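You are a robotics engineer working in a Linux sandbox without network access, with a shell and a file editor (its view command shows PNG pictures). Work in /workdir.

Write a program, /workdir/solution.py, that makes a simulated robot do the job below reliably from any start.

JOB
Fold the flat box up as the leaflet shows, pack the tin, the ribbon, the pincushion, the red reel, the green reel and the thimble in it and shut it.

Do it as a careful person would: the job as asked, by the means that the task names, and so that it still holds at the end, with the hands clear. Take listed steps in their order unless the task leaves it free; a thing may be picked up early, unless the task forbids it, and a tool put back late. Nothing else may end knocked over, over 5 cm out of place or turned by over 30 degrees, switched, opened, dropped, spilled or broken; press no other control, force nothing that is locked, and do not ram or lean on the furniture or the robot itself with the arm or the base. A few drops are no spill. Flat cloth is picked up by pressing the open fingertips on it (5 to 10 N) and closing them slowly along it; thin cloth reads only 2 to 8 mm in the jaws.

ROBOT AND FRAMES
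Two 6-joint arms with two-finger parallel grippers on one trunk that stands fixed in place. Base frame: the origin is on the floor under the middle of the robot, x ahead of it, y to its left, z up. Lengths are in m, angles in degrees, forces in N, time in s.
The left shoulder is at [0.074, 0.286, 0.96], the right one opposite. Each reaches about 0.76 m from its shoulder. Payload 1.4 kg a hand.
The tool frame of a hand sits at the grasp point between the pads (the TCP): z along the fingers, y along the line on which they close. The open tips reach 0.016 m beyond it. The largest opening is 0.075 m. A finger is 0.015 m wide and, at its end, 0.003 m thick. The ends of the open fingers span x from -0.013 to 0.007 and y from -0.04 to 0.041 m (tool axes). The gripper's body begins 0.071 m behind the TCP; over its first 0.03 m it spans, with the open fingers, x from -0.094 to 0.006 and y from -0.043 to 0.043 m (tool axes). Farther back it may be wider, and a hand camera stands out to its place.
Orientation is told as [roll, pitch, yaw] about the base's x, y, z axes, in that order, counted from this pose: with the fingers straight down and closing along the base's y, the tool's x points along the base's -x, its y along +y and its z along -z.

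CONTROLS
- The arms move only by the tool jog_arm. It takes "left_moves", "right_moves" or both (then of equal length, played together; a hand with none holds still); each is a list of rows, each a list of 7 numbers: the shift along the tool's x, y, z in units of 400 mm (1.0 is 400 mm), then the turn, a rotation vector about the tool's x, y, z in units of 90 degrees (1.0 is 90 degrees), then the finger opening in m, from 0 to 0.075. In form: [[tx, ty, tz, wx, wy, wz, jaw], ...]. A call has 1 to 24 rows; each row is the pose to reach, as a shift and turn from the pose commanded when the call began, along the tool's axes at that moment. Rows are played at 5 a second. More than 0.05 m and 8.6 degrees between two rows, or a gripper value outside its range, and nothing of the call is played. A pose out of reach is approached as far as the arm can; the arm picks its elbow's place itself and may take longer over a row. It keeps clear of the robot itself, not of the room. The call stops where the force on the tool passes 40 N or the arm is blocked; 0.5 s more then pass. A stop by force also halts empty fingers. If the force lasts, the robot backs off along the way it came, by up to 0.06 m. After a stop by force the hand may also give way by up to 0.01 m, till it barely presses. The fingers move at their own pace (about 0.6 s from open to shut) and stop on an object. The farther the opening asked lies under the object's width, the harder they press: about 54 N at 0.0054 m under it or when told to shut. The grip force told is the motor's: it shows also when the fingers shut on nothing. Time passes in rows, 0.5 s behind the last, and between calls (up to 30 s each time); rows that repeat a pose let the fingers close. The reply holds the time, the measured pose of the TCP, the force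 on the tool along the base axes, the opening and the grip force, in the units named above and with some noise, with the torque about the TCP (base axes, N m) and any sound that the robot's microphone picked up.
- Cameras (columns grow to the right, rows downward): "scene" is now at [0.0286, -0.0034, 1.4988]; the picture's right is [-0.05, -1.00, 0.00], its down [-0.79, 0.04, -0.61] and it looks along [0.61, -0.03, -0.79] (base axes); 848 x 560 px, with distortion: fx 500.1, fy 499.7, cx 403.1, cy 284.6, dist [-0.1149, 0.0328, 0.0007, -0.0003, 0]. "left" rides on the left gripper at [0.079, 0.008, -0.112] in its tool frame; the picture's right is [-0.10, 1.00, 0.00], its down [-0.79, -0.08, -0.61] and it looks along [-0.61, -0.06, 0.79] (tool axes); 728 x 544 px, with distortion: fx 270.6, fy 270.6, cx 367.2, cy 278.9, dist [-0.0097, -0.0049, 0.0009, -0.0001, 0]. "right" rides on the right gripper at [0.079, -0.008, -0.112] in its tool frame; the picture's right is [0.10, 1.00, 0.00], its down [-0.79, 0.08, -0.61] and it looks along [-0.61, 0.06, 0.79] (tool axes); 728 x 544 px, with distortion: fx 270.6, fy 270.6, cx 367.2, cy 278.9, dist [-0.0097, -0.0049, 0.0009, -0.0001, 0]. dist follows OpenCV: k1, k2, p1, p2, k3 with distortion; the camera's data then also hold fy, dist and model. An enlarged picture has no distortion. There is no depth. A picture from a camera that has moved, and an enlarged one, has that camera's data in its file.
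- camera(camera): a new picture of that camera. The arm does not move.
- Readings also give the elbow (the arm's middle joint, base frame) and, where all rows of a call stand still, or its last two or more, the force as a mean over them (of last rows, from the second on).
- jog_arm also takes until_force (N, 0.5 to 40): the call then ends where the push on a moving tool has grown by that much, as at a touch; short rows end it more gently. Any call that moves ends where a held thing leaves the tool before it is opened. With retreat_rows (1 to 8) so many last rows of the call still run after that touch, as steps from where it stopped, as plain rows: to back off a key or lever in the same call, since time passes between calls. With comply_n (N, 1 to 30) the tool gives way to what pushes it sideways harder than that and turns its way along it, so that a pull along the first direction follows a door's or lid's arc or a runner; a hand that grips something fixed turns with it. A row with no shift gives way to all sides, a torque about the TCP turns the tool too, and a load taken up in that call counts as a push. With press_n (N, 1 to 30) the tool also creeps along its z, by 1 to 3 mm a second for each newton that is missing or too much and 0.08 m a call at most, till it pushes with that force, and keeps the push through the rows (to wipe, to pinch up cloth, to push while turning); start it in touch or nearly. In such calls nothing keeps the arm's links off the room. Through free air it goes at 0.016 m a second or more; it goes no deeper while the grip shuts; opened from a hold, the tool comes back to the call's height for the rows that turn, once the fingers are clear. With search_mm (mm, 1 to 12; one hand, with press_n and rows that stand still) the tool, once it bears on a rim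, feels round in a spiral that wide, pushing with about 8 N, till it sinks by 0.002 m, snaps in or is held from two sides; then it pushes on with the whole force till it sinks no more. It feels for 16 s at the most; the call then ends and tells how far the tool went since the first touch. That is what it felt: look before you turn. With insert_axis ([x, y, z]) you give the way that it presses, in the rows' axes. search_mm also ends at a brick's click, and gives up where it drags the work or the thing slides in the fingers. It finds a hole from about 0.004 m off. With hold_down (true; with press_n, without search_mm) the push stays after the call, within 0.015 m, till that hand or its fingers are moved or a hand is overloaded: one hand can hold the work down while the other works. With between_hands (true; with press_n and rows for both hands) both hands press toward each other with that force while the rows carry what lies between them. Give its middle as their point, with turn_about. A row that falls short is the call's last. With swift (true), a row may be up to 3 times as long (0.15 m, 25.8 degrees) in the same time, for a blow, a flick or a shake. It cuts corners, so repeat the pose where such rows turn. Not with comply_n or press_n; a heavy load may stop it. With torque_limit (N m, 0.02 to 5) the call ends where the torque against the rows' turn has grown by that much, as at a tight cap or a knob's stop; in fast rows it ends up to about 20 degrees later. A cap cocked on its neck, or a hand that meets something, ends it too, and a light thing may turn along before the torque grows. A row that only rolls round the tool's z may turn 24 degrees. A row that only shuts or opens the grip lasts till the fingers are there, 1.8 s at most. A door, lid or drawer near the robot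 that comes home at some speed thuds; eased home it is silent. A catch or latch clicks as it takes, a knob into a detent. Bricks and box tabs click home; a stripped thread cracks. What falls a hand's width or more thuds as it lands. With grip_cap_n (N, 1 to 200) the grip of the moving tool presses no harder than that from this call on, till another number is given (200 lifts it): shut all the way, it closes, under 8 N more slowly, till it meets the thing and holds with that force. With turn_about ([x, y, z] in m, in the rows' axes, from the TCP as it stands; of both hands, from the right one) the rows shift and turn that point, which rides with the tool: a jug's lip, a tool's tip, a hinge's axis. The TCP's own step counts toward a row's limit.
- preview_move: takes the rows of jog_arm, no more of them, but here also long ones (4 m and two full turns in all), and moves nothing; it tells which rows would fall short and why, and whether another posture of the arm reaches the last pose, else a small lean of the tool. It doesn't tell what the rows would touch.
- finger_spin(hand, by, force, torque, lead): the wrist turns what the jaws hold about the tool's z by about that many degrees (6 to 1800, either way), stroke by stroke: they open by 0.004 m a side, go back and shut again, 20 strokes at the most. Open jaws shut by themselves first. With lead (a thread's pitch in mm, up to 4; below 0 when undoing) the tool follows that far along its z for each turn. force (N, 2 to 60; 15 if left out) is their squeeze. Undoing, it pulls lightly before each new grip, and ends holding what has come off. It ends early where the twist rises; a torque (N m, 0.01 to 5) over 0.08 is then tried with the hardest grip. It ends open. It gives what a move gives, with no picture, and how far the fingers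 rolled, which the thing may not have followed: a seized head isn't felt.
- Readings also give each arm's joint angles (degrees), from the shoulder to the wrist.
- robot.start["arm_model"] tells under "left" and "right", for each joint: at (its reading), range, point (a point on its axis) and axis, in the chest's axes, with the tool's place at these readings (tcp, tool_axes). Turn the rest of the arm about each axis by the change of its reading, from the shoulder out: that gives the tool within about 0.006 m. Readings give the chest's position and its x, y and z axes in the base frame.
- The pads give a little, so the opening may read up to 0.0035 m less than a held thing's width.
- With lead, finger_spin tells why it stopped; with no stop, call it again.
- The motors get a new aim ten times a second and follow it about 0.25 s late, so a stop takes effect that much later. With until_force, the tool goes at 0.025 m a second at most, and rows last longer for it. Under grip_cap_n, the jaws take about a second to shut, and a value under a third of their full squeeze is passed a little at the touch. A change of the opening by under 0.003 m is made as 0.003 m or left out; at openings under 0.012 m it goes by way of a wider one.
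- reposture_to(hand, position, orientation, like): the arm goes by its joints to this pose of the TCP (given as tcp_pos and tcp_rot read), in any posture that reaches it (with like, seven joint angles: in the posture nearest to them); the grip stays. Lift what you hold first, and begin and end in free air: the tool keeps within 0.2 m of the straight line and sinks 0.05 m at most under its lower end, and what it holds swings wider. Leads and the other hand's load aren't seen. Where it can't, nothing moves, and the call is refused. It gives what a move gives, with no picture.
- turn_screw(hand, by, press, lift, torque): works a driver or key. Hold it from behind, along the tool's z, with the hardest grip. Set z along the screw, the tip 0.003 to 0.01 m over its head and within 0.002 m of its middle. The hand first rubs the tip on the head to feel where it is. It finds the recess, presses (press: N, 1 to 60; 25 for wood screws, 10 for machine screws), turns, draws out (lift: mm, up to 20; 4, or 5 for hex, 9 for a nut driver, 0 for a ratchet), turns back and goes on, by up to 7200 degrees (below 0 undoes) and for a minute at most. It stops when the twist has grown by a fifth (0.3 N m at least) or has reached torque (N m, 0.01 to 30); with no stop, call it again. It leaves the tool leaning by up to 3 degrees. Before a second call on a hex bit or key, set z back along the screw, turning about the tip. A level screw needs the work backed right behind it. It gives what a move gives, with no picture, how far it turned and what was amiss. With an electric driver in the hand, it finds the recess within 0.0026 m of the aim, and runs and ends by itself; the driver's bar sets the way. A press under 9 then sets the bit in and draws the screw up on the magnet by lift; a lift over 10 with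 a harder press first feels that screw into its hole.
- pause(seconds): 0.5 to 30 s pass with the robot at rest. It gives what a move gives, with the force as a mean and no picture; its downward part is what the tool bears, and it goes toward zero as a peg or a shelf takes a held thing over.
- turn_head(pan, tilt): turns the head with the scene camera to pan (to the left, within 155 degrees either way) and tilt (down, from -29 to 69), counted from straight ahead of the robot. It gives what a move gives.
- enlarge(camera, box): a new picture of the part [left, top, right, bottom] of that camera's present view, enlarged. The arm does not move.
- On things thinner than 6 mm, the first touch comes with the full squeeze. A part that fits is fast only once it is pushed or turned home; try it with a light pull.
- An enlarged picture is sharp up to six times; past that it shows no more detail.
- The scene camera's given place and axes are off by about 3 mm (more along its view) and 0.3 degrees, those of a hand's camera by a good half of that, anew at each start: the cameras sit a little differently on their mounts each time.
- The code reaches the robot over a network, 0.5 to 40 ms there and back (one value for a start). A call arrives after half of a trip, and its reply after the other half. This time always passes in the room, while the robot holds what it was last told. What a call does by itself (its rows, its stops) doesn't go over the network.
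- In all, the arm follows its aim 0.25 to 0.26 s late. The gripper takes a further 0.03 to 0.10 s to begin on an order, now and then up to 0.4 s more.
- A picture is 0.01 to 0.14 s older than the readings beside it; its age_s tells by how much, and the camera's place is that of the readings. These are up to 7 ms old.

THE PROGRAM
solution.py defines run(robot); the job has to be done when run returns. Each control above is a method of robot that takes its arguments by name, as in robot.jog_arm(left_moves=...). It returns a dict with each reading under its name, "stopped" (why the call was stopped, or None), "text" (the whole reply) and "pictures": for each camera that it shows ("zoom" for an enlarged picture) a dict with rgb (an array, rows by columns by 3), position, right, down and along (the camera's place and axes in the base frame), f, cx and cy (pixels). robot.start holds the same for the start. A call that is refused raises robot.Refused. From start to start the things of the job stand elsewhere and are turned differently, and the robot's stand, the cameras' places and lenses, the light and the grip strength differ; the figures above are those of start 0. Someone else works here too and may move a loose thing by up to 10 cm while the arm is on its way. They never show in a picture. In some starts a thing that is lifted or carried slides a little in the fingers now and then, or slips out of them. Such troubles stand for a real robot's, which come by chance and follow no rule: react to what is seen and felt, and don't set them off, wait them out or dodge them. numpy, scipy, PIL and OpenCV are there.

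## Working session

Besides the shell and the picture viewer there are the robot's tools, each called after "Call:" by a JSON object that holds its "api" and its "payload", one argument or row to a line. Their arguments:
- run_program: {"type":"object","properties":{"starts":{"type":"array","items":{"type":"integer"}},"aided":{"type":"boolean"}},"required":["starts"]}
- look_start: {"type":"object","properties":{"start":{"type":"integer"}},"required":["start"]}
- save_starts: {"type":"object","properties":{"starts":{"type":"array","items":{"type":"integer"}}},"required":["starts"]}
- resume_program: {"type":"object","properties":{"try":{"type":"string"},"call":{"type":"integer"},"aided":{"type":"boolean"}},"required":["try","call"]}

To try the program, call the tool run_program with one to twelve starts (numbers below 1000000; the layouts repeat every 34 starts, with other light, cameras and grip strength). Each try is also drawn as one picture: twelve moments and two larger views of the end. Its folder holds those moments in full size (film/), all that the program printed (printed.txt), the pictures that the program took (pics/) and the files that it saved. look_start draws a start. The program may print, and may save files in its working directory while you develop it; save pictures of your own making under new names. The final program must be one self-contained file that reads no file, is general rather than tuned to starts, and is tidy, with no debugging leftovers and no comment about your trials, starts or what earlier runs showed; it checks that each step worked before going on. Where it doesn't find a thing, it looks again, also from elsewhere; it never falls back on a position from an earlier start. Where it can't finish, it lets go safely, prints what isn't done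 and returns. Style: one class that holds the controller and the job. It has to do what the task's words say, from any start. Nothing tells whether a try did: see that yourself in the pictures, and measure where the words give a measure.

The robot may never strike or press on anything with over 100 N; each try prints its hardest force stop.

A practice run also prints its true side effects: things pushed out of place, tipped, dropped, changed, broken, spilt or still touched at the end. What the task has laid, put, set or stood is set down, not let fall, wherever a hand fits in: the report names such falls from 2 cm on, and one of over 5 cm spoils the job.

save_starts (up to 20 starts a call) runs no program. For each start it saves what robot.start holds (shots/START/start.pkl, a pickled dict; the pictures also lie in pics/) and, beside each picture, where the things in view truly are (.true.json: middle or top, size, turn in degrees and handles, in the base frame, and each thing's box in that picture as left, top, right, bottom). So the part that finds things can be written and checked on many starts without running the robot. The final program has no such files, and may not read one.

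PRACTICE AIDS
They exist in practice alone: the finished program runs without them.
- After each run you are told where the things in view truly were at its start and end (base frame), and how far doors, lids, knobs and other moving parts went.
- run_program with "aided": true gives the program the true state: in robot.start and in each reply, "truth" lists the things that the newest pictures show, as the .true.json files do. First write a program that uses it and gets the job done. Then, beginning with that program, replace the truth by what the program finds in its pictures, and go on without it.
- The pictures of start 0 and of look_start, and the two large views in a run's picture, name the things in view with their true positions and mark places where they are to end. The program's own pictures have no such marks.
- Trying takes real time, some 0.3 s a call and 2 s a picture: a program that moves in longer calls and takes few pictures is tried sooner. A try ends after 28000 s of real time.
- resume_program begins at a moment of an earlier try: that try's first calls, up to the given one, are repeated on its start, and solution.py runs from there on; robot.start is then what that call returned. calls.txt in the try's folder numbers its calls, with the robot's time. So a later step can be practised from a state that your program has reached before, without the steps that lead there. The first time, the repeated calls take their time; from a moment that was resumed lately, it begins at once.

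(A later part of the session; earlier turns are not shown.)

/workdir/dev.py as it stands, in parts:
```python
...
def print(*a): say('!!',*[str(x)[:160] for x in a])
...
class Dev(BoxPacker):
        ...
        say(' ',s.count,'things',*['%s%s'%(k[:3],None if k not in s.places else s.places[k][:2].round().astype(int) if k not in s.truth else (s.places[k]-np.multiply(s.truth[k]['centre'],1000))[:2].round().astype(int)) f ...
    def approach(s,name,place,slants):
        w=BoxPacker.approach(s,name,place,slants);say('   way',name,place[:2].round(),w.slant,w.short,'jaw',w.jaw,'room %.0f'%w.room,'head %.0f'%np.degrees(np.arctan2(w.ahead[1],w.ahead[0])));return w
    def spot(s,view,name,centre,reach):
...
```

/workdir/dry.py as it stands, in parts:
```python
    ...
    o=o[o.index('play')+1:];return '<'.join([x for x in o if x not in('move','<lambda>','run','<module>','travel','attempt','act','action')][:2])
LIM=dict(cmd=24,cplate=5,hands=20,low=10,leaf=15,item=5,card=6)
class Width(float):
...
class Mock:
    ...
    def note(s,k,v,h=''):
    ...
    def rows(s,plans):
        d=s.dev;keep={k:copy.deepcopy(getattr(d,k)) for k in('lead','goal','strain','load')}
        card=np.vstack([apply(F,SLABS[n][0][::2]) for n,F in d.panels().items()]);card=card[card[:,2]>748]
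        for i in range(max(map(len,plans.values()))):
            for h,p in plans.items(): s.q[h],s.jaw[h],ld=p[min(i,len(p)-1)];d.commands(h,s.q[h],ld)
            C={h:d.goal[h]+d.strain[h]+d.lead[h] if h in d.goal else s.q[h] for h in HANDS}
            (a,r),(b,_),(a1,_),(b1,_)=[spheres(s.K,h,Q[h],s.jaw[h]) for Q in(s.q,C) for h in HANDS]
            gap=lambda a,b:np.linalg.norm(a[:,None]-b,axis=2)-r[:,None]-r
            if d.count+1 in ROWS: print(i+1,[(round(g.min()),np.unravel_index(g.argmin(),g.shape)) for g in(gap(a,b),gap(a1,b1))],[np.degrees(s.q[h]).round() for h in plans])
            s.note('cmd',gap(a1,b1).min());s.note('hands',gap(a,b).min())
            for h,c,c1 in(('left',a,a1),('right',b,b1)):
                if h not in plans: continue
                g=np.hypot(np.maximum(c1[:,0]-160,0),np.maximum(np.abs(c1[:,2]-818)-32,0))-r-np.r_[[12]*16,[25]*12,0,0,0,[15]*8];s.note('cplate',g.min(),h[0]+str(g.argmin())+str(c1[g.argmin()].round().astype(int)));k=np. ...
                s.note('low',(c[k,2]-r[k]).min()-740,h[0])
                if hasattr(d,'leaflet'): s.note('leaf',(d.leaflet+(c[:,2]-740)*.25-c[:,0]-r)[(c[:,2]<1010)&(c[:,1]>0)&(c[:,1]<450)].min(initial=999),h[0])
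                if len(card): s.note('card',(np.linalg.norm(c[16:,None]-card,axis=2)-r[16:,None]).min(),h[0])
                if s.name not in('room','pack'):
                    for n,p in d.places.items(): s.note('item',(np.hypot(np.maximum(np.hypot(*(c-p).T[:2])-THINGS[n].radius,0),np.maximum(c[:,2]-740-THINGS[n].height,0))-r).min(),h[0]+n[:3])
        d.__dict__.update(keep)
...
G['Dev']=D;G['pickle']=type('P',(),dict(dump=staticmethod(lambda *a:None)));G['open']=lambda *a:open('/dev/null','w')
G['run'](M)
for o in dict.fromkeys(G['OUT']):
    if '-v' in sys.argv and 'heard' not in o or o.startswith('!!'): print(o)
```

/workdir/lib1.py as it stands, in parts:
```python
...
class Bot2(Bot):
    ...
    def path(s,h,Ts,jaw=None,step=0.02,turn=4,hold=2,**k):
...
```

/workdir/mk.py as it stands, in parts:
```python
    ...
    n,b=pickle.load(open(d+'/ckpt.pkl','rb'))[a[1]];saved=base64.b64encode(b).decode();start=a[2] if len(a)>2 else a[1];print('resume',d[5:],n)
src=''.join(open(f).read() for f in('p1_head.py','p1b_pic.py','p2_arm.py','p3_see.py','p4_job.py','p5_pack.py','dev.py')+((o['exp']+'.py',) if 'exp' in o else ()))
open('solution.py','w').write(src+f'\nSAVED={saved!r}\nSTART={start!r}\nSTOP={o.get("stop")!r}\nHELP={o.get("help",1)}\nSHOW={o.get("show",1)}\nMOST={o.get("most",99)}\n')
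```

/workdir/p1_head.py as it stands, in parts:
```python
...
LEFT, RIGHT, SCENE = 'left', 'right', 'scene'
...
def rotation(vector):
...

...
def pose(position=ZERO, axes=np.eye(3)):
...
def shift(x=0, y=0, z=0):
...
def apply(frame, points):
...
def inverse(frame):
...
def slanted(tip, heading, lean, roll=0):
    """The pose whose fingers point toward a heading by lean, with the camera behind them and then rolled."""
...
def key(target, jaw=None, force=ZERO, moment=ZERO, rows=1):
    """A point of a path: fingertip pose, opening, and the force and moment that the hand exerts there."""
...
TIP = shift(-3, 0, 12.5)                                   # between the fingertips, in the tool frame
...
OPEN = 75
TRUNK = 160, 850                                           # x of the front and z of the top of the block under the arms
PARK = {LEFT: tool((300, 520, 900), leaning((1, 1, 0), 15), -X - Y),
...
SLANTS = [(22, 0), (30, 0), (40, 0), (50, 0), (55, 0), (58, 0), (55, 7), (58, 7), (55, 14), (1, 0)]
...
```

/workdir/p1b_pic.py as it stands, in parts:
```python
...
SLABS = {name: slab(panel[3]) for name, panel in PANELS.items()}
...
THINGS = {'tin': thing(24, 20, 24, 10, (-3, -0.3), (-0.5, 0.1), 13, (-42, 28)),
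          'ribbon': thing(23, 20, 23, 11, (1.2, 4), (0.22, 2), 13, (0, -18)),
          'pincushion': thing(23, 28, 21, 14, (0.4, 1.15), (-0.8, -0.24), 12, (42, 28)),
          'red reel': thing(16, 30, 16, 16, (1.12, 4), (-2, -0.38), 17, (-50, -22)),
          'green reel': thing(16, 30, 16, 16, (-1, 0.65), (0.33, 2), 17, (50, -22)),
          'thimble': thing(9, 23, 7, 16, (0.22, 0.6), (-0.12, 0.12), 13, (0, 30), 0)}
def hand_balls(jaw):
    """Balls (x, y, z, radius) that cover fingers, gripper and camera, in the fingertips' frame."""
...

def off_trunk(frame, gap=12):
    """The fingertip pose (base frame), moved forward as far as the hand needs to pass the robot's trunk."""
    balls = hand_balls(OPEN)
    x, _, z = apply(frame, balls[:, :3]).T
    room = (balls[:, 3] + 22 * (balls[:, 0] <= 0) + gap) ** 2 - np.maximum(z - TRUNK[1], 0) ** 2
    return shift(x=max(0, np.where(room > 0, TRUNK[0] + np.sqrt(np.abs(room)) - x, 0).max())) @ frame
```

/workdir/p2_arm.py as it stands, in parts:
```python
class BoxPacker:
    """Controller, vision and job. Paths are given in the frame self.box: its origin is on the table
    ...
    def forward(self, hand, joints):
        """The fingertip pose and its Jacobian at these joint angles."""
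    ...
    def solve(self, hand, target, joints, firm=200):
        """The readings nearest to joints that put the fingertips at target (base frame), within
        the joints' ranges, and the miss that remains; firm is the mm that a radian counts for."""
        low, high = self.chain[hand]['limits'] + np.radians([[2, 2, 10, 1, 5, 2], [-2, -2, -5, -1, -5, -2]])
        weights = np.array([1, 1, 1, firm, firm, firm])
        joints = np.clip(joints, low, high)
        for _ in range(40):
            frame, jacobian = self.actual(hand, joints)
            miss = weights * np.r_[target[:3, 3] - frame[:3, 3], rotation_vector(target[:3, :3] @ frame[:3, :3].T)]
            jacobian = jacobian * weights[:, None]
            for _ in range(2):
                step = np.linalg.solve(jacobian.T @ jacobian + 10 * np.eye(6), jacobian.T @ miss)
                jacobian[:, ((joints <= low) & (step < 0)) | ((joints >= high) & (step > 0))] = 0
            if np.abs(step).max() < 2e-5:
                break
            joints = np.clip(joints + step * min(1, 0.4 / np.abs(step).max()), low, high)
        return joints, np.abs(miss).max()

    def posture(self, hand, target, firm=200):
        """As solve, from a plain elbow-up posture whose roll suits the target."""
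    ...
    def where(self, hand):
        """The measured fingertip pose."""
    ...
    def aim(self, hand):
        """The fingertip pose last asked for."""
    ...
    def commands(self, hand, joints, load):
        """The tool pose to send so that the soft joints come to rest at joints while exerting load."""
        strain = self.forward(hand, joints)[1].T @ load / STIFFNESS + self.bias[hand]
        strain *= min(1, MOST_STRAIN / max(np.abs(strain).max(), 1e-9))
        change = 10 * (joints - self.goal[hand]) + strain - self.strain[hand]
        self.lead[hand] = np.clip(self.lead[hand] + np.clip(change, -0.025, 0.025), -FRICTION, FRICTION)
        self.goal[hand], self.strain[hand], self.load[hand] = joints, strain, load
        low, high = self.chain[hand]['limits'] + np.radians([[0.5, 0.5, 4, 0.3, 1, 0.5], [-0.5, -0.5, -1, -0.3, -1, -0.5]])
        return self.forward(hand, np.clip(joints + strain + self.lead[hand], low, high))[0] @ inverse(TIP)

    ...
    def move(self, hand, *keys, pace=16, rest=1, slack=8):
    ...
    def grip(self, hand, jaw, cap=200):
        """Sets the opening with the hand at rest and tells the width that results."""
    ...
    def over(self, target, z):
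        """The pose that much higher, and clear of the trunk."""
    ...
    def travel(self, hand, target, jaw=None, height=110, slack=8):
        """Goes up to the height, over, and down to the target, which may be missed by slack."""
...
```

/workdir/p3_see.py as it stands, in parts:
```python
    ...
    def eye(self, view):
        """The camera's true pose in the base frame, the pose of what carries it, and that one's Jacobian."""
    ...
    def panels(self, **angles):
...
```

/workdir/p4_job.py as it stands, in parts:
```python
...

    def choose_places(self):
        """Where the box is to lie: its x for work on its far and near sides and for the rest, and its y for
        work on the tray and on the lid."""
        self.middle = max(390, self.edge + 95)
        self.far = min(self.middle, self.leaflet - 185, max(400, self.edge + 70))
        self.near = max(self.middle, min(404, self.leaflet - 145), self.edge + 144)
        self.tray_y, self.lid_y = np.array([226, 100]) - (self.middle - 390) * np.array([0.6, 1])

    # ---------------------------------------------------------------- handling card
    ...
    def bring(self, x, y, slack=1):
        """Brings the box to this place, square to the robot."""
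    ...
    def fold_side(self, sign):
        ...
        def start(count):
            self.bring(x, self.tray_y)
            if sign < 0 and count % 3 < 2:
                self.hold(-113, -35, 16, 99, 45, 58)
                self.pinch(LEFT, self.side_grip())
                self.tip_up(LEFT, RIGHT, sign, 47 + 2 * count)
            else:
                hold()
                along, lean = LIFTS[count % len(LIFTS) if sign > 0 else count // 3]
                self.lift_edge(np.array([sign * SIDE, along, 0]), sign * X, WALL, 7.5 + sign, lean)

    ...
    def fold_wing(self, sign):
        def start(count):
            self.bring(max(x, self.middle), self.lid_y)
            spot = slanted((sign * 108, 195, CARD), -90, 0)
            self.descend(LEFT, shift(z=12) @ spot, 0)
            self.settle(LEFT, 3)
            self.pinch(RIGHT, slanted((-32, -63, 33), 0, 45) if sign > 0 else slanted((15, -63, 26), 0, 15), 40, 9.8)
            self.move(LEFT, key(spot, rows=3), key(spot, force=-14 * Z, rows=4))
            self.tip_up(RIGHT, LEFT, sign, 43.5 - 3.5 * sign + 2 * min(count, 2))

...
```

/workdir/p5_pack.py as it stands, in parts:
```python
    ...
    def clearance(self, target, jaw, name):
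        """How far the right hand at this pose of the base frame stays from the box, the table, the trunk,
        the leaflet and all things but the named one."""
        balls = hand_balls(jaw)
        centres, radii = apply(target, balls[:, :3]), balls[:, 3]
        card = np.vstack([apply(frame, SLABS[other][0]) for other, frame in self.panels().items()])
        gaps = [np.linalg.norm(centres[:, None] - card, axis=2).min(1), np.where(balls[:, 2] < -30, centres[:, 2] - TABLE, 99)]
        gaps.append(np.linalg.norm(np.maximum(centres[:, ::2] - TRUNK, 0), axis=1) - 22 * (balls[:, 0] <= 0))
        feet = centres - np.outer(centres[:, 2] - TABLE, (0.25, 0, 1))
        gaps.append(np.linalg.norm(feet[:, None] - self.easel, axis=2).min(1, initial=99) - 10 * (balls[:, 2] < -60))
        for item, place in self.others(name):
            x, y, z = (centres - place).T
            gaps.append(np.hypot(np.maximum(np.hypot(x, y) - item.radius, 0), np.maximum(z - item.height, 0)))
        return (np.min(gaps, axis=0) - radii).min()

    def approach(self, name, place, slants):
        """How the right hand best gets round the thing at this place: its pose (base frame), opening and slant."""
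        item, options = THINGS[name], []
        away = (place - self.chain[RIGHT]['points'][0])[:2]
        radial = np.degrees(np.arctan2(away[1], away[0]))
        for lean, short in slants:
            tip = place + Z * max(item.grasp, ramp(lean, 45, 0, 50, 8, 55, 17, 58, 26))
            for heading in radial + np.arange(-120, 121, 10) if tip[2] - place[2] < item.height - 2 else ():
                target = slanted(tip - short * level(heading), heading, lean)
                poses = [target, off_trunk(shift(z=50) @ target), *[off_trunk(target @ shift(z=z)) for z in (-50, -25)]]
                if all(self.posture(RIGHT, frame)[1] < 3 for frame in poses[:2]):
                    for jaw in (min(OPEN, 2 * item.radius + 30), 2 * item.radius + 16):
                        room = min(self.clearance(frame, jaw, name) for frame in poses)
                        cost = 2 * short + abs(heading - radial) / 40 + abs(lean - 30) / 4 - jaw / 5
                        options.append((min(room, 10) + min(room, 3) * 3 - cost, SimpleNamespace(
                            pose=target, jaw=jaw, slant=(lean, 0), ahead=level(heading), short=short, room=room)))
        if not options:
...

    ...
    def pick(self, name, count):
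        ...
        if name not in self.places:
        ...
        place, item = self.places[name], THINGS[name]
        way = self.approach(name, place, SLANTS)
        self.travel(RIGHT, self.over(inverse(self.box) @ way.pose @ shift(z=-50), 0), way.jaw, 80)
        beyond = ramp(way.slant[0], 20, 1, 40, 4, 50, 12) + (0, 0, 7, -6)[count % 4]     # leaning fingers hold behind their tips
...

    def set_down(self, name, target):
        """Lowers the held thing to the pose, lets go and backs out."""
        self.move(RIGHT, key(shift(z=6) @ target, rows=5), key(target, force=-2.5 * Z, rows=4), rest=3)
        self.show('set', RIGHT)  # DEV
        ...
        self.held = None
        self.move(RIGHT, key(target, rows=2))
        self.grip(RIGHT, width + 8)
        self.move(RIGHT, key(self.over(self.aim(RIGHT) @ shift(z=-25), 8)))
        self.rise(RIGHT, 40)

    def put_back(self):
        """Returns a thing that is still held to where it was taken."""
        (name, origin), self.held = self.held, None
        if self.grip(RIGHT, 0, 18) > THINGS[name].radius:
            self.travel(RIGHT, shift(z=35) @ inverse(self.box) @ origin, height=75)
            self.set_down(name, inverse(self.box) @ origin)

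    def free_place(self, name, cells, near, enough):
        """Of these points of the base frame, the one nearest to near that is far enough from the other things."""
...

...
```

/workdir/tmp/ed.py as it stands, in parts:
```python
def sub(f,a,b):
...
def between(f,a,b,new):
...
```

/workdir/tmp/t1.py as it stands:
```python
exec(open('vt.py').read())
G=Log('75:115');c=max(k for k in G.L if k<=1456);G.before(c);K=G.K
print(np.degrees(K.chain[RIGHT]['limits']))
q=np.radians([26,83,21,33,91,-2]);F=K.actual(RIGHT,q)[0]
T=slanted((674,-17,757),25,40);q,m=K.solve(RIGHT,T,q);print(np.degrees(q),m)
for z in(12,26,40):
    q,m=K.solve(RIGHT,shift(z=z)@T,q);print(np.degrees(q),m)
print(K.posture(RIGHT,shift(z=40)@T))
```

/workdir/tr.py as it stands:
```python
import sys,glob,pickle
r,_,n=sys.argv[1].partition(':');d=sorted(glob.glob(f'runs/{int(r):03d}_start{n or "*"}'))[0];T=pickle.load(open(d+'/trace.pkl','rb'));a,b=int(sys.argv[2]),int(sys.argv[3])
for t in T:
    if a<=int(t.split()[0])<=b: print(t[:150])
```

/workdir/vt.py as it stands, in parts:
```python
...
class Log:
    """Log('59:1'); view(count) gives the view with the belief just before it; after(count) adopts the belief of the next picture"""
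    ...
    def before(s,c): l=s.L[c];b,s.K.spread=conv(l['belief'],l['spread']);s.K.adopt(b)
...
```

```bash
cd /workdir && cat >> tmp/t1.py <<'E'
for e in range(2,50,4):
    F=K.forward(RIGHT,np.radians([0,60,e,0,90,0]))[0];c=K.chain[RIGHT]
    T=np.eye(4)
    for p,a,d in list(zip(c['points'],c['axes'],np.radians([0,60,e,0,90,0])-c['zero']))[:3]:
        R=rotation(a*d);T=T@pose(p-R@p,R)
        if a is c['axes'][0]: pass
    w=apply(T,c['points'][3]);T0=np.eye(4);p,a=c['points'][0],c['axes'][0];R=rotation(a*(0-c['zero'][0]));s=apply(pose(p-R@p,R),c['points'][1])
    print(e,round(np.linalg.norm((w-s)[[0,2]]),1),end='; ')
# trunk case
G=Log('75:111');G.before(1285);K=G.K
for name,t in(('before',shift(z=0)@slanted((287,-101,753),51,30)@shift(z=-50)),):
    f=off_trunk(t);print('\n',t[:3,3],f[:3,3]);q=K.posture(RIGHT,f)[0];print(np.degrees(q))
    b=hand_balls(48);P=apply(f,b[:,:3]);i=np.argsort(P[:,0]-b[:,3])[:5];print(np.c_[P,b][i])
    print('read pose',K.forward(RIGHT,q)[0][:3,3],np.degrees(K.offset[RIGHT]))
    P=apply(K.forward(RIGHT,q)[0],b[:,:3]);print(P[i])
E
python3 tmp/t1.py | tail -15; grep -m2 "body" runs/075_start111/dev.txt | cut -c1-400; grep -n "body" runs/075_start111/calls.txt | head -2 | cut -c1-400
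```

```text
(array([ 0.4,  1.4,  0.4,  0.6,  1.6, -0. ]), 17.243359401155658)
2 513.5; 6 515.1; 10 516.0; 14 516.2; 18 515.9; 22 514.9; 26 513.3; 30 511.1; 34 508.2; 38 504.7; 42 500.7; 46 496.0; 
 [ 271.3 -120.4  796.3] [ 278.3 -120.4  796.3]
[ 39.8  -2.6 153.7  -4.9  83.9  -8.3]
[[ 185.5 -235.1  865.8   93.     0.  -134.    18. ]
 [ 203.  -213.5  887.7   58.     0.  -139.     8. ]
 [ 229.4 -134.8  882.9   -7.    29.   -96.    16. ]
 [ 222.  -189.9  905.2   23.     0.  -139.     8. ]
 [ 231.  -121.6  859.4   -5.    36.   -70.    14. ]]
read pose [ 271.  -107.   805.9] [ 0.4  0.4  0.1  4.3  0.3 -0.8]
[[ 173.7 -224.2  864.2]
 [ 190.5 -204.3  888. ]
 [ 218.2 -125.9  889.4]
 [ 209.2 -182.2  907.8]
 [ 221.1 -111.3  866.8]]
!! packing the thimble: the arm was stopped: right hand would fall short: row 1, 2, 3 (row 1: the arm would meet the robot's body; short by 0.007 m and 0.0 degrees
!! packing the thimble: the arm was stopped: right hand would fall short: row 1, 2, 3 (row 1: the arm would meet the robot's body; short by 0.009 m and 0.0 degrees
```

```bash
cd /workdir && cat > tmp/e1.py <<'E'
import sys;sys.path.insert(0,'tmp')
from ed import *
f='p2_arm.py'
sub(f,'np.radians([[2, 2, 10, 1, 5, 2],','np.radians([[2, 2, 21, 1, 5, 2],')
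sub(f,'np.radians([[0.5, 0.5, 4, 0.3, 1, 0.5],','np.radians([[0.5, 0.5, 14, 0.3, 1, 0.5],')
sub(f,'''            jacobian = jacobian * weights[:, None]
            for _ in range(2):
                step = np.linalg.solve(jacobian.T @ jacobian + 10 * np.eye(6), jacobian.T @ miss)''','''            jacobian, damping = jacobian * weights[:, None], 10 + 100 * min(20, np.abs(miss).max())
            for _ in range(2):
                step = np.linalg.solve(jacobian.T @ jacobian + damping * np.eye(6), jacobian.T @ miss)''')
sub(f,'''        return self.forward(hand, np.clip(joints + strain + self.lead[hand], low, high))[0] @ inverse(TIP)''',
'''        return off_trunk(self.forward(hand, np.clip(joints + strain + self.lead[hand], low, high))[0], 3) @ inverse(TIP)''')
f='p1b_pic.py'
between(f,'def off_trunk','@ frame','''def trunk_gaps(frame, balls):
    """How far the balls are ahead of the trunk and above or below it, and how far the arm's guard keeps them."""
    x, _, z = apply(frame, balls[:, :3]).T
    kept = balls[:, 3] + np.where(balls[:, 2] > -74, 10, 22) * (balls[:, 0] <= 0)
    return x - TRUNK[0], np.abs(z - np.clip(z, *TRUNK[1:])), kept


def off_trunk(frame, gap=14):
    """The fingertip pose (base frame), moved forward as far as the hand needs to pass the robot's trunk."""
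    ahead, above, kept = trunk_gaps(frame, hand_balls(OPEN))
    room = (kept + gap) ** 2 - above ** 2
    return shift(x=max(0, np.where(room > 0, np.sqrt(np.abs(room)) - ahead, 0).max())) ''')
sub('p1_head.py',"TRUNK = 160, 850                                           # x of the front and z of the top of the block under the arms","TRUNK = 160, 790, 850                                      # front, bottom and top of the block under the arms")
f='p5_pack.py'
sub(f,'''        gaps.append(np.linalg.norm(np.maximum(centres[:, ::2] - TRUNK, 0), axis=1) - 22 * (balls[:, 0] <= 0))
''','''        ahead, above, kept = trunk_gaps(target, balls)
        gaps.append(np.hypot(np.maximum(ahead, 0), above) - kept + radii - 8)
''')
between(f,'    def put_back','    def free_place','''    def put_back(self):
        """Returns a thing that is still held to where it was taken."""
        (name, origin), self.held = self.held, None
        if self.grip(RIGHT, 0, 18) > THINGS[name].radius:
            self.travel(RIGHT, shift(z=35) @ inverse(self.box) @ origin, height=75, slack=60)
            self.set_down(name, inverse(self.box) @ origin)

''')
sub(f,"key(target, force=-2.5 * Z, rows=4), rest=3)","key(target, force=-2.5 * Z, rows=4), rest=3, slack=25)")
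sub(f,"        self.move(RIGHT, key(target, rows=2))\n","        self.move(RIGHT, key(self.aim(RIGHT), rows=2))\n")
sub(f,"self.move(RIGHT, key(self.over(self.aim(RIGHT) @ shift(z=-25), 8)))","self.move(RIGHT, key(self.over(self.aim(RIGHT) @ shift(z=-25), 8)), slack=25)")
sub(f,"def approach(self, name, place, slants):","def approach(self, name, place, slants, swerve=0):")
sub(f,'''its pose (base frame), opening and slant."""''','''its pose (base frame), opening and slant.
        It comes from the shoulder, or that many degrees beside that if it can."""''')
sub(f,"abs(heading - radial) / 40 +","abs(heading - radial - swerve) / (4 if swerve else 40) +")
sub(f,"way = self.approach(name, place, SLANTS)\n","way = self.approach(name, place, SLANTS, (0, 0, 0, 30, -30)[count % 5])\n")
sub('dev.py','def approach(s,name,place,slants):\n        w=BoxPacker.approach(s,name,place,slants);','def approach(s,name,place,*a):\n        w=BoxPacker.approach(s,name,place,*a);')
f='p4_job.py'
between(f,'    def choose_places','        self.tray_y, self.lid_y','''    def choose_places(self):
        """Where the box is to lie: its x for work on its far side, on its near side, for tipping it over its near
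        side, which then has to lie on the table, and for the rest; and its y for work on the tray and on the lid."""
        self.middle = max(390, self.edge + 95)
        self.far = min(self.middle, self.leaflet - 185, max(400, self.edge + 70))
        self.near = max(self.middle, min(404, self.leaflet - 145))
        self.inside = max(self.near, self.edge + 144)
''')
sub(f,'''            self.bring(x, self.tray_y)
            if sign < 0 and''','''            self.bring(x if sign > 0 else self.inside, self.tray_y)
            if sign < 0 and''')
sub(f,"self.bring(max(x, self.middle), self.lid_y)","self.bring(self.middle if sign > 0 else max(x, self.inside - 8), self.lid_y)")
f='dry.py'
sub(f,"                if s.name not in('room','pack'):\n","                if s.name not in('room','pack','bear'): LOW.extend((s.name,*x) for x in np.c_[c,r][c[:,2]-r<740+38]); LOW.extend((s.name,*x,0) for F in[d.panels()] for n in F for x in apply(F[n],SLABS[n][0][::12]) if i==0 and s.name!='place')\n                s.note('guard',-G['off_trunk'](d.forward(h,C[h])[0],3)[0,3]+d.forward(h,C[h])[0][0,3],h[0])\n                if s.name not in('room','pack'):\n")
sub(f,"LIM=dict(","LOW=[];LIM=dict(guard=0,")
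sub(f,"G['run'](M)\n","G['run'](M);pickle.dump(LOW,open(f'tmp/low{N}.pkl','wb'))\n")
E
python3 tmp/e1.py && python3 tmp/t1.py | sed -n 3,7p; python3 mk.py help=0 most=6; (python3 dry.py 0 edge=338 leaflet=780 -q | tail -8 >tmp/a.txt &  python3 dry.py 9 edge=198 leaflet=535 -q | tail -8 > tmp/b.txt; wait); cat tmp/a.txt tmp/b.txt; nproc
```

```text
[25.8 83.6 23.  30.8 90.9 -1.4] 1.2466246219919381
[25.8 82.2 23.  32.  90.9 -1.4] 1.4691461313743555
[25.8 80.7 23.  33.4 90.9 -1.4] 1.8844490502040492
[25.7 79.2 23.  34.7 90.9 -1.4] 2.4651603959293715
(array([ 0.4,  1.4,  0.4,  0.6,  1.6, -0. ]), 2.466079397060208)
  pack   !! low 0@908r:pick<stow
  shut   !! card -34@1016l:together<both
end done gr1 | 0 troubles, 1046 calls 39 s
  ears   !! hands 17@354:succeeds<fold_ear
  front  !! cplate -3@422r28[174 132 783]:latch_front<succeeds guard -5@422r:latch_front<succeeds
  fw     !! leaf -1@486l:tip_up<start
  shut   !! card -33@956l:together<both
end done | 0 troubles, 986 calls 40 s
2
```

```bash
cd /workdir && python3 dry.py 11 edge=238 leaflet=690 -q | tail -4; cat > tmp/low.py <<'E'
import pickle,numpy as np
for n in(9,11,0):
    L=pickle.load(open(f'tmp/low{n}.pkl','rb'));names=np.array([l[0] for l in L]);A=np.array([l[1:] for l in L])
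    print(n,end=': ')
    for x in range(200,680,30):
        m=np.abs(A[:,0]-x)<A[:,3]+15
        m&=names!='place'
        if m.any(): i=(A[:,1]-A[:,3])[m].argmin();print('%d:%.0f%s'%(x,(A[:,1]-A[:,3])[m][i],names[m][i][:2]),end=' ')
    print()
E
python3 tmp/low.py
```

```text
  ears   !! hands 17@396:succeeds<fold_ear item 4@268rred:hold<succeeds
  front  !! cplate -3@464r28[174 132 783]:latch_front<succeeds guard -5@464r:latch_front<succeeds
  shut   !! card -33@998l:together<both
end done | 0 troubles, 1028 calls 45 s
9: 200:120fa 230:103fa 260:32fw 290:32fw 320:14nw 350:-21fr 380:-44ea 410:-51ea 440:-58ea 470:-58ea 500:103ea 530:174fa 
11: 230:248ne 260:103fa 290:32fw 320:32fw 350:-21fr 380:-44ea 410:-51ea 440:-58ea 470:-58ea 500:32nw 530:120fa 560:175fa 
0: 260:95fa 290:77fa 320:-11fw 350:-11fw 380:-71fr 410:-71fr 440:-77ea 470:-84ea 500:-84ea 530:-11fw 560:-11nw 590:149fa 620:374ne 
```

```bash
cd /workdir && grep -h '!!' runs/06[3-9]_start*/dev.txt runs/07*_start*/dev.txt | sed 's/[0-9.]\+/N/g' | cut -c1-110 | sed 's/the \(tin\|ribbon\|pincushion\|red reel\|green reel\|thimble\)/the T/g' | sort | uniq -c | sort -rn | head -30; grep -h ' set r' runs/069_start*/dev.txt runs/07*_start*/dev.txt | wc -l; sed -n '/^# place/,/^# far/p' runs/075_start115/dev.txt | cut -c1-130 | grep -v dragged; grep -B3 -A1 '!!' runs/075_start120/dev.txt | cut -c1-140;  sed -n '/^# front/,/^# fw/p' runs/075_start111/dev.txt | cut -c1-150 | grep -v ' g [lr]'
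```

```text
     66 !! placing the box: the arm was stopped: right hand would fall short: row N, N, N (row N: the arm would meet t
     18 !! placing the box: the right hand cannot reach [N N N]
     14 !! packing the T: the T has been moved
     12 !! placing the box: the arm was stopped: right hand would fall short: row N, N (row N: the arm would meet the 
     12 !! packing the T: the fingers hold N mm instead of the T
     11 !! packing the T: the T is not to be seen
      9 !! making room: the fingers hold N mm instead of the T
      7 !! folding the far side: the left hand cannot reach [N N N]
      6 !! packing the T: the arm was stopped: stopped in row N (right hand): the force on the tool passed its limit
      6 !! packing the T: the arm was stopped: right hand would fall short: row N, N, N (row N: the arm would me
      6 !! folding the near wing: placing the box did not work
      4 !! packing the T: the T is out of reach
      4 !! folding the front wall: the tabs did not click
      3 !! making room: the T has been moved
      3 !! folding the near side: the right hand cannot reach [N N N]
      3 !! folding the front wall: the box is not in the picture
      2 !! packing the T: the right hand cannot reach [ N -N  N]
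      2 !! packing the T: the arm was stopped: stopped in row N (right hand): the held thing left the tool; the c
      2 !! packing the T: the arm was stopped: stopped in row N (right hand): the held thing left the tool; the 
      2 !! packing the T: the arm was stopped: stopped in row N (right hand): the force on the tool passed it
      2 !! packing the T did not work
      2 !! folding the near side: the right hand cannot reach the box
      2 !! folding the front wall: the rolled wall is N mm thick
      2 !! folding the front wall: the arm was stopped: stopped in row N (right hand): the held thing left the tool; t
      2 !! folding the front wall: placing the box did not work
      2 !! folding the far wing: placing the box did not work
      1 !! placing the box: the left hand cannot reach [N N N]
      1 !! placing the box: the arm was stopped: stopped in row N (right hand): the force on the tool passed its limit
      1 !! packing the T: the right hand cannot reach [N -N N]
      1 !! letting go: the right hand cannot reach [N -N N]
98
# place 77 t95
 > placing the box 0 77
  110 S (460,227,31.3) off(-2,2,2 y-0.3) c [0, 0, 0]
 > placing the box 1 110
   stopped stopped in row 9 (right hand): the force on the tool passed its limit at 40 N (the readings are from after the stop); t
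   restate l(-10,83,12.1) e(0,0,0) w0.0 f(-3,-0,3)
   restate r(-135,-117,8.4) e(0,0,0) w0.0 f(-2,-3,0)
!! placing the box: the arm was stopped: stopped in row 9 (right hand): the force on the tool passed its limit at 40 N (the readin
  147 S (427,221,24.0) off(-2,0,2 y-0.0) c [0, 0, 0]
 > placing the box 2 147
  182 S (410,220,7.9) off(-2,0,2 y0.1) c [0, 0, 0]
 > placing the box 3 182
  219 S (396,224,1.4) off(-2,-0,2 y-0.4) c [0, 0, 0]
# far 219 t224
 > packing the red reel 0 1249
   way red reel [520. -72.] (30, 0) 0 jaw 62 room 43 head 26
   seen [-59.8  -0.4]
!! packing the red reel: the red reel has been moved
  1259 S (396,107,0.3) off(-2,-1,1 y-0.3) c [0]
# front 496 t489
 > folding the front wall 0 496
   524 up r(-42,-81,85.6) e(3,11,8) w45.3 f(-4,-5,1) nbe=96 fro=90 top=6 inn=5 box(1,4,4 y6 t2)
   529 over r(-46,-56,38.5) e(-1,-5,-9) w64.5 f(-2,-3,5) fro=90 top=82 inn=13 box(-0,3,2 y5 t1)
   546 down r(-40,-59,22.0) e(5,3,3) w50.2 f(4,8,-0) fro=90 top=97 inn=34 box(7,-12,2 y2 t0)
   stopped stopped in row 3 (right hand): the held thing left the tool; the commanded pose is now the measured one 548
   restate r(-41,-60,20.1) e(0,0,-0) w49.9 f(-1,-0,-0)
!! folding the front wall: the arm was stopped: stopped in row 3 (right hand): the held thing left the tool; the commanded pose is now the measured on
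  558 S (389,224,2.6) off(-4,1,2 y-0.6) fro=52/52 top=63/57 inn=8/16 c [0, 0, 0]
 > folding the front wall 1 558
   584 over r(-45,-60,37.0) e(0,-9,-11) w64.2 f(-2,-5,6) ffe=96 fro=84 top=79 inn=26 nfe=93 box(-2,0,1 y-0 t0)
   601 down r(-37,-55,25.4) e(8,7,6) w49.6 f(3,7,-2) fro=88 top=96 inn=35 box(9,-10,7 y-0 t2)
   606 squeezed r(-46,-66,17.2) e(-1,-4,-2) w8.4 f(1,4,1) box(0,-0,6 y-0 t1)
   restate r(-46,-66,17.3) e(-0,0,0) w9.0 f(1,3,-0)
  619 S (391,223,3.0) off(-3,0,2 y-0.0) fro=89/nan c [0]
   heard click, click 634
   635 pressed l(-3,-60,56.7) e(-3,-0,-0) w0.0 f(-2,1,20) top=88 inn=91 box(-3,0,2 y0 t0)
  644 S (391,221,3.0) off(-3,2,2 y0.0) fro=89/90 c [0, 0, 0]
# fw 644 t620
```

```bash
cd /workdir && grep -B3 -A5 'packing.*left the tool' runs/06[3-9]_start*/dev.txt runs/07*_start*/dev.txt | grep -v 'restate\|stopped stopped\| g [lr]' | cut -c6-150 | head -40; python3 tr.py 75:115 112 142 | cut -c1-200 | tail -6
```

```text
066_start3/dev.txt-   seen [-10.   -6.5]
066_start3/dev.txt:!! packing the thimble: the arm was stopped: stopped in row 3 (right hand): the held thing left the tool; the commanded pose i
066_start3/dev.txt-  1491 S (386,106,-2.5) off(-2,0,1 y-0.5) nw=94/99 c [0]
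066_start3/dev.txt-  1494 things thi[ 1 -1] in:gre[ 47 -32  17]
066_start3/dev.txt- > packing the thimble 3 1494
066_start3/dev.txt-   way thimble [507. -67.] (30, 0, 0) 0 jaw 50 room 34 head 27
066_start3/dev.txt-   seen [-10.   -6.1]

066_start3/dev.txt-   seen [-9.1 -6.4]
066_start3/dev.txt:!! packing the thimble: the arm was stopped: stopped in row 3 (right hand): the held thing left the tool; the commanded pose i
066_start3/dev.txt-  1527 S (385,105,-2.5) off(-1,1,1 y-0.5) nw=93/99 c [0]
066_start3/dev.txt-  1530 things thi[ 3 -1] in:gre[ 47 -32  17]
066_start3/dev.txt- > packing the thimble 5 1530
066_start3/dev.txt-   way thimble [516. -64.] (30, 0, 0) 0 jaw 50 room 34 head 27
066_start3/dev.txt-   seen [-10.2  -6.5]

068_start70/dev.txt-   seen [11.7  8.3]
068_start70/dev.txt:!! packing the ribbon: the arm was stopped: stopped in row 1 (right hand): the held thing left the tool; the commanded pose i
068_start70/dev.txt-  103 things tin[ 0 -3] rib[ 0 -4] pin[-3 -3] red[ 0 -3] gre[ 0 -3] thi[-1 -3]
068_start70/dev.txt- > packing the ribbon 1 103
068_start70/dev.txt-   way ribbon [748. -69.] (55, 0) 0 jaw 75 room -0 head 19
068_start70/dev.txt-   seen [23.2 11.9]
068_start70/dev.txt-   113 picked r(428,-55,22.1) e(4,-0,5) w41.7 f(2,-0,1) box(-1,1,1 y-0 t0)

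070_start70/dev.txt-   way ribbon [ 525. -150.] (50, 0) 0 jaw 75 room 10 head 28
070_start70/dev.txt:!! packing the ribbon: the arm was stopped: stopped in row 13 (right hand): the held thing left the tool; the commanded pose 
070_start70/dev.txt-  1154 S (394,99,-0.1) off(-2,1,1 y0.1) c [0]
070_start70/dev.txt-  1157 things rib[ 4 -2] pin[ 5 -2] red[ 3 -3] gre[ 4 -2] thi[ 3 -3] in:tin[-40  25  12]
070_start70/dev.txt- > packing the ribbon 1 1157
070_start70/dev.txt-   way ribbon [717. -91.] (50, 0) 0 jaw 75 room 10 head 8
070_start70/dev.txt-   seen [17.3  3.1]
130 j r(-28,-160,21.0) e(2,0,1) w0.0 f(-2,-1,0) q[ 39 67 50 33 83 -16]
132 j r(-31,-158,7.5) e(-1,2,1) w0.0 f(-4,-3,12) q[ 39 68 51 32 82 -16]
134 j l(-10,83,12.1) e(13,-12,6) w0.0 f(-3,-0,3) q[ -5 24 133  0 67 -47] r(-135,-117,8.3) e(63,-59,2) w0.0 f(-1,-3,2) q[47 46 95 9 88 -9] STOP
138 j l(-17,104,50.4) e(-2,0,-1) w0.0 f(4,-0,-2) q[ -8 14 135 10 67 -50]
140 j r(-156,-124,45.5) e(-0,0,-2) w0.0 f(3,4,-1) q[ 47 37 100 12 87 -10]
142 j l(102,237,189.3) e(-1,1,-1) w75.0 f(-5,-5,-2) q[ -34  33  70  83  64 -110]
```

```bash
cd /workdir && ls && wc -l p*.py dev.py
```

```text
bak
base.py
cal0.py
dev.py
dry.py
e2.py
e3.py
e4.py
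ecal.py
exp.py
fin.py
fold.py
k1.py
lay.py
lib0.py
lib1.py
maps.py
mk.py
mk.sh
model0.py
montage.py
old
p1_head.py
p1b_pic.py
p2_arm.py
p3_see.py
p4_job.py
p5_pack.py
pics
pp.sh
runs
s19.py
s19b.py
shots
solution.py
start0
tmp
tr.py
v.py
vt.py
w.py
  201 p1_head.py
  150 p1b_pic.py
  293 p2_arm.py
  259 p3_see.py
  534 p4_job.py
  235 p5_pack.py
   96 dev.py
 1768 total
```

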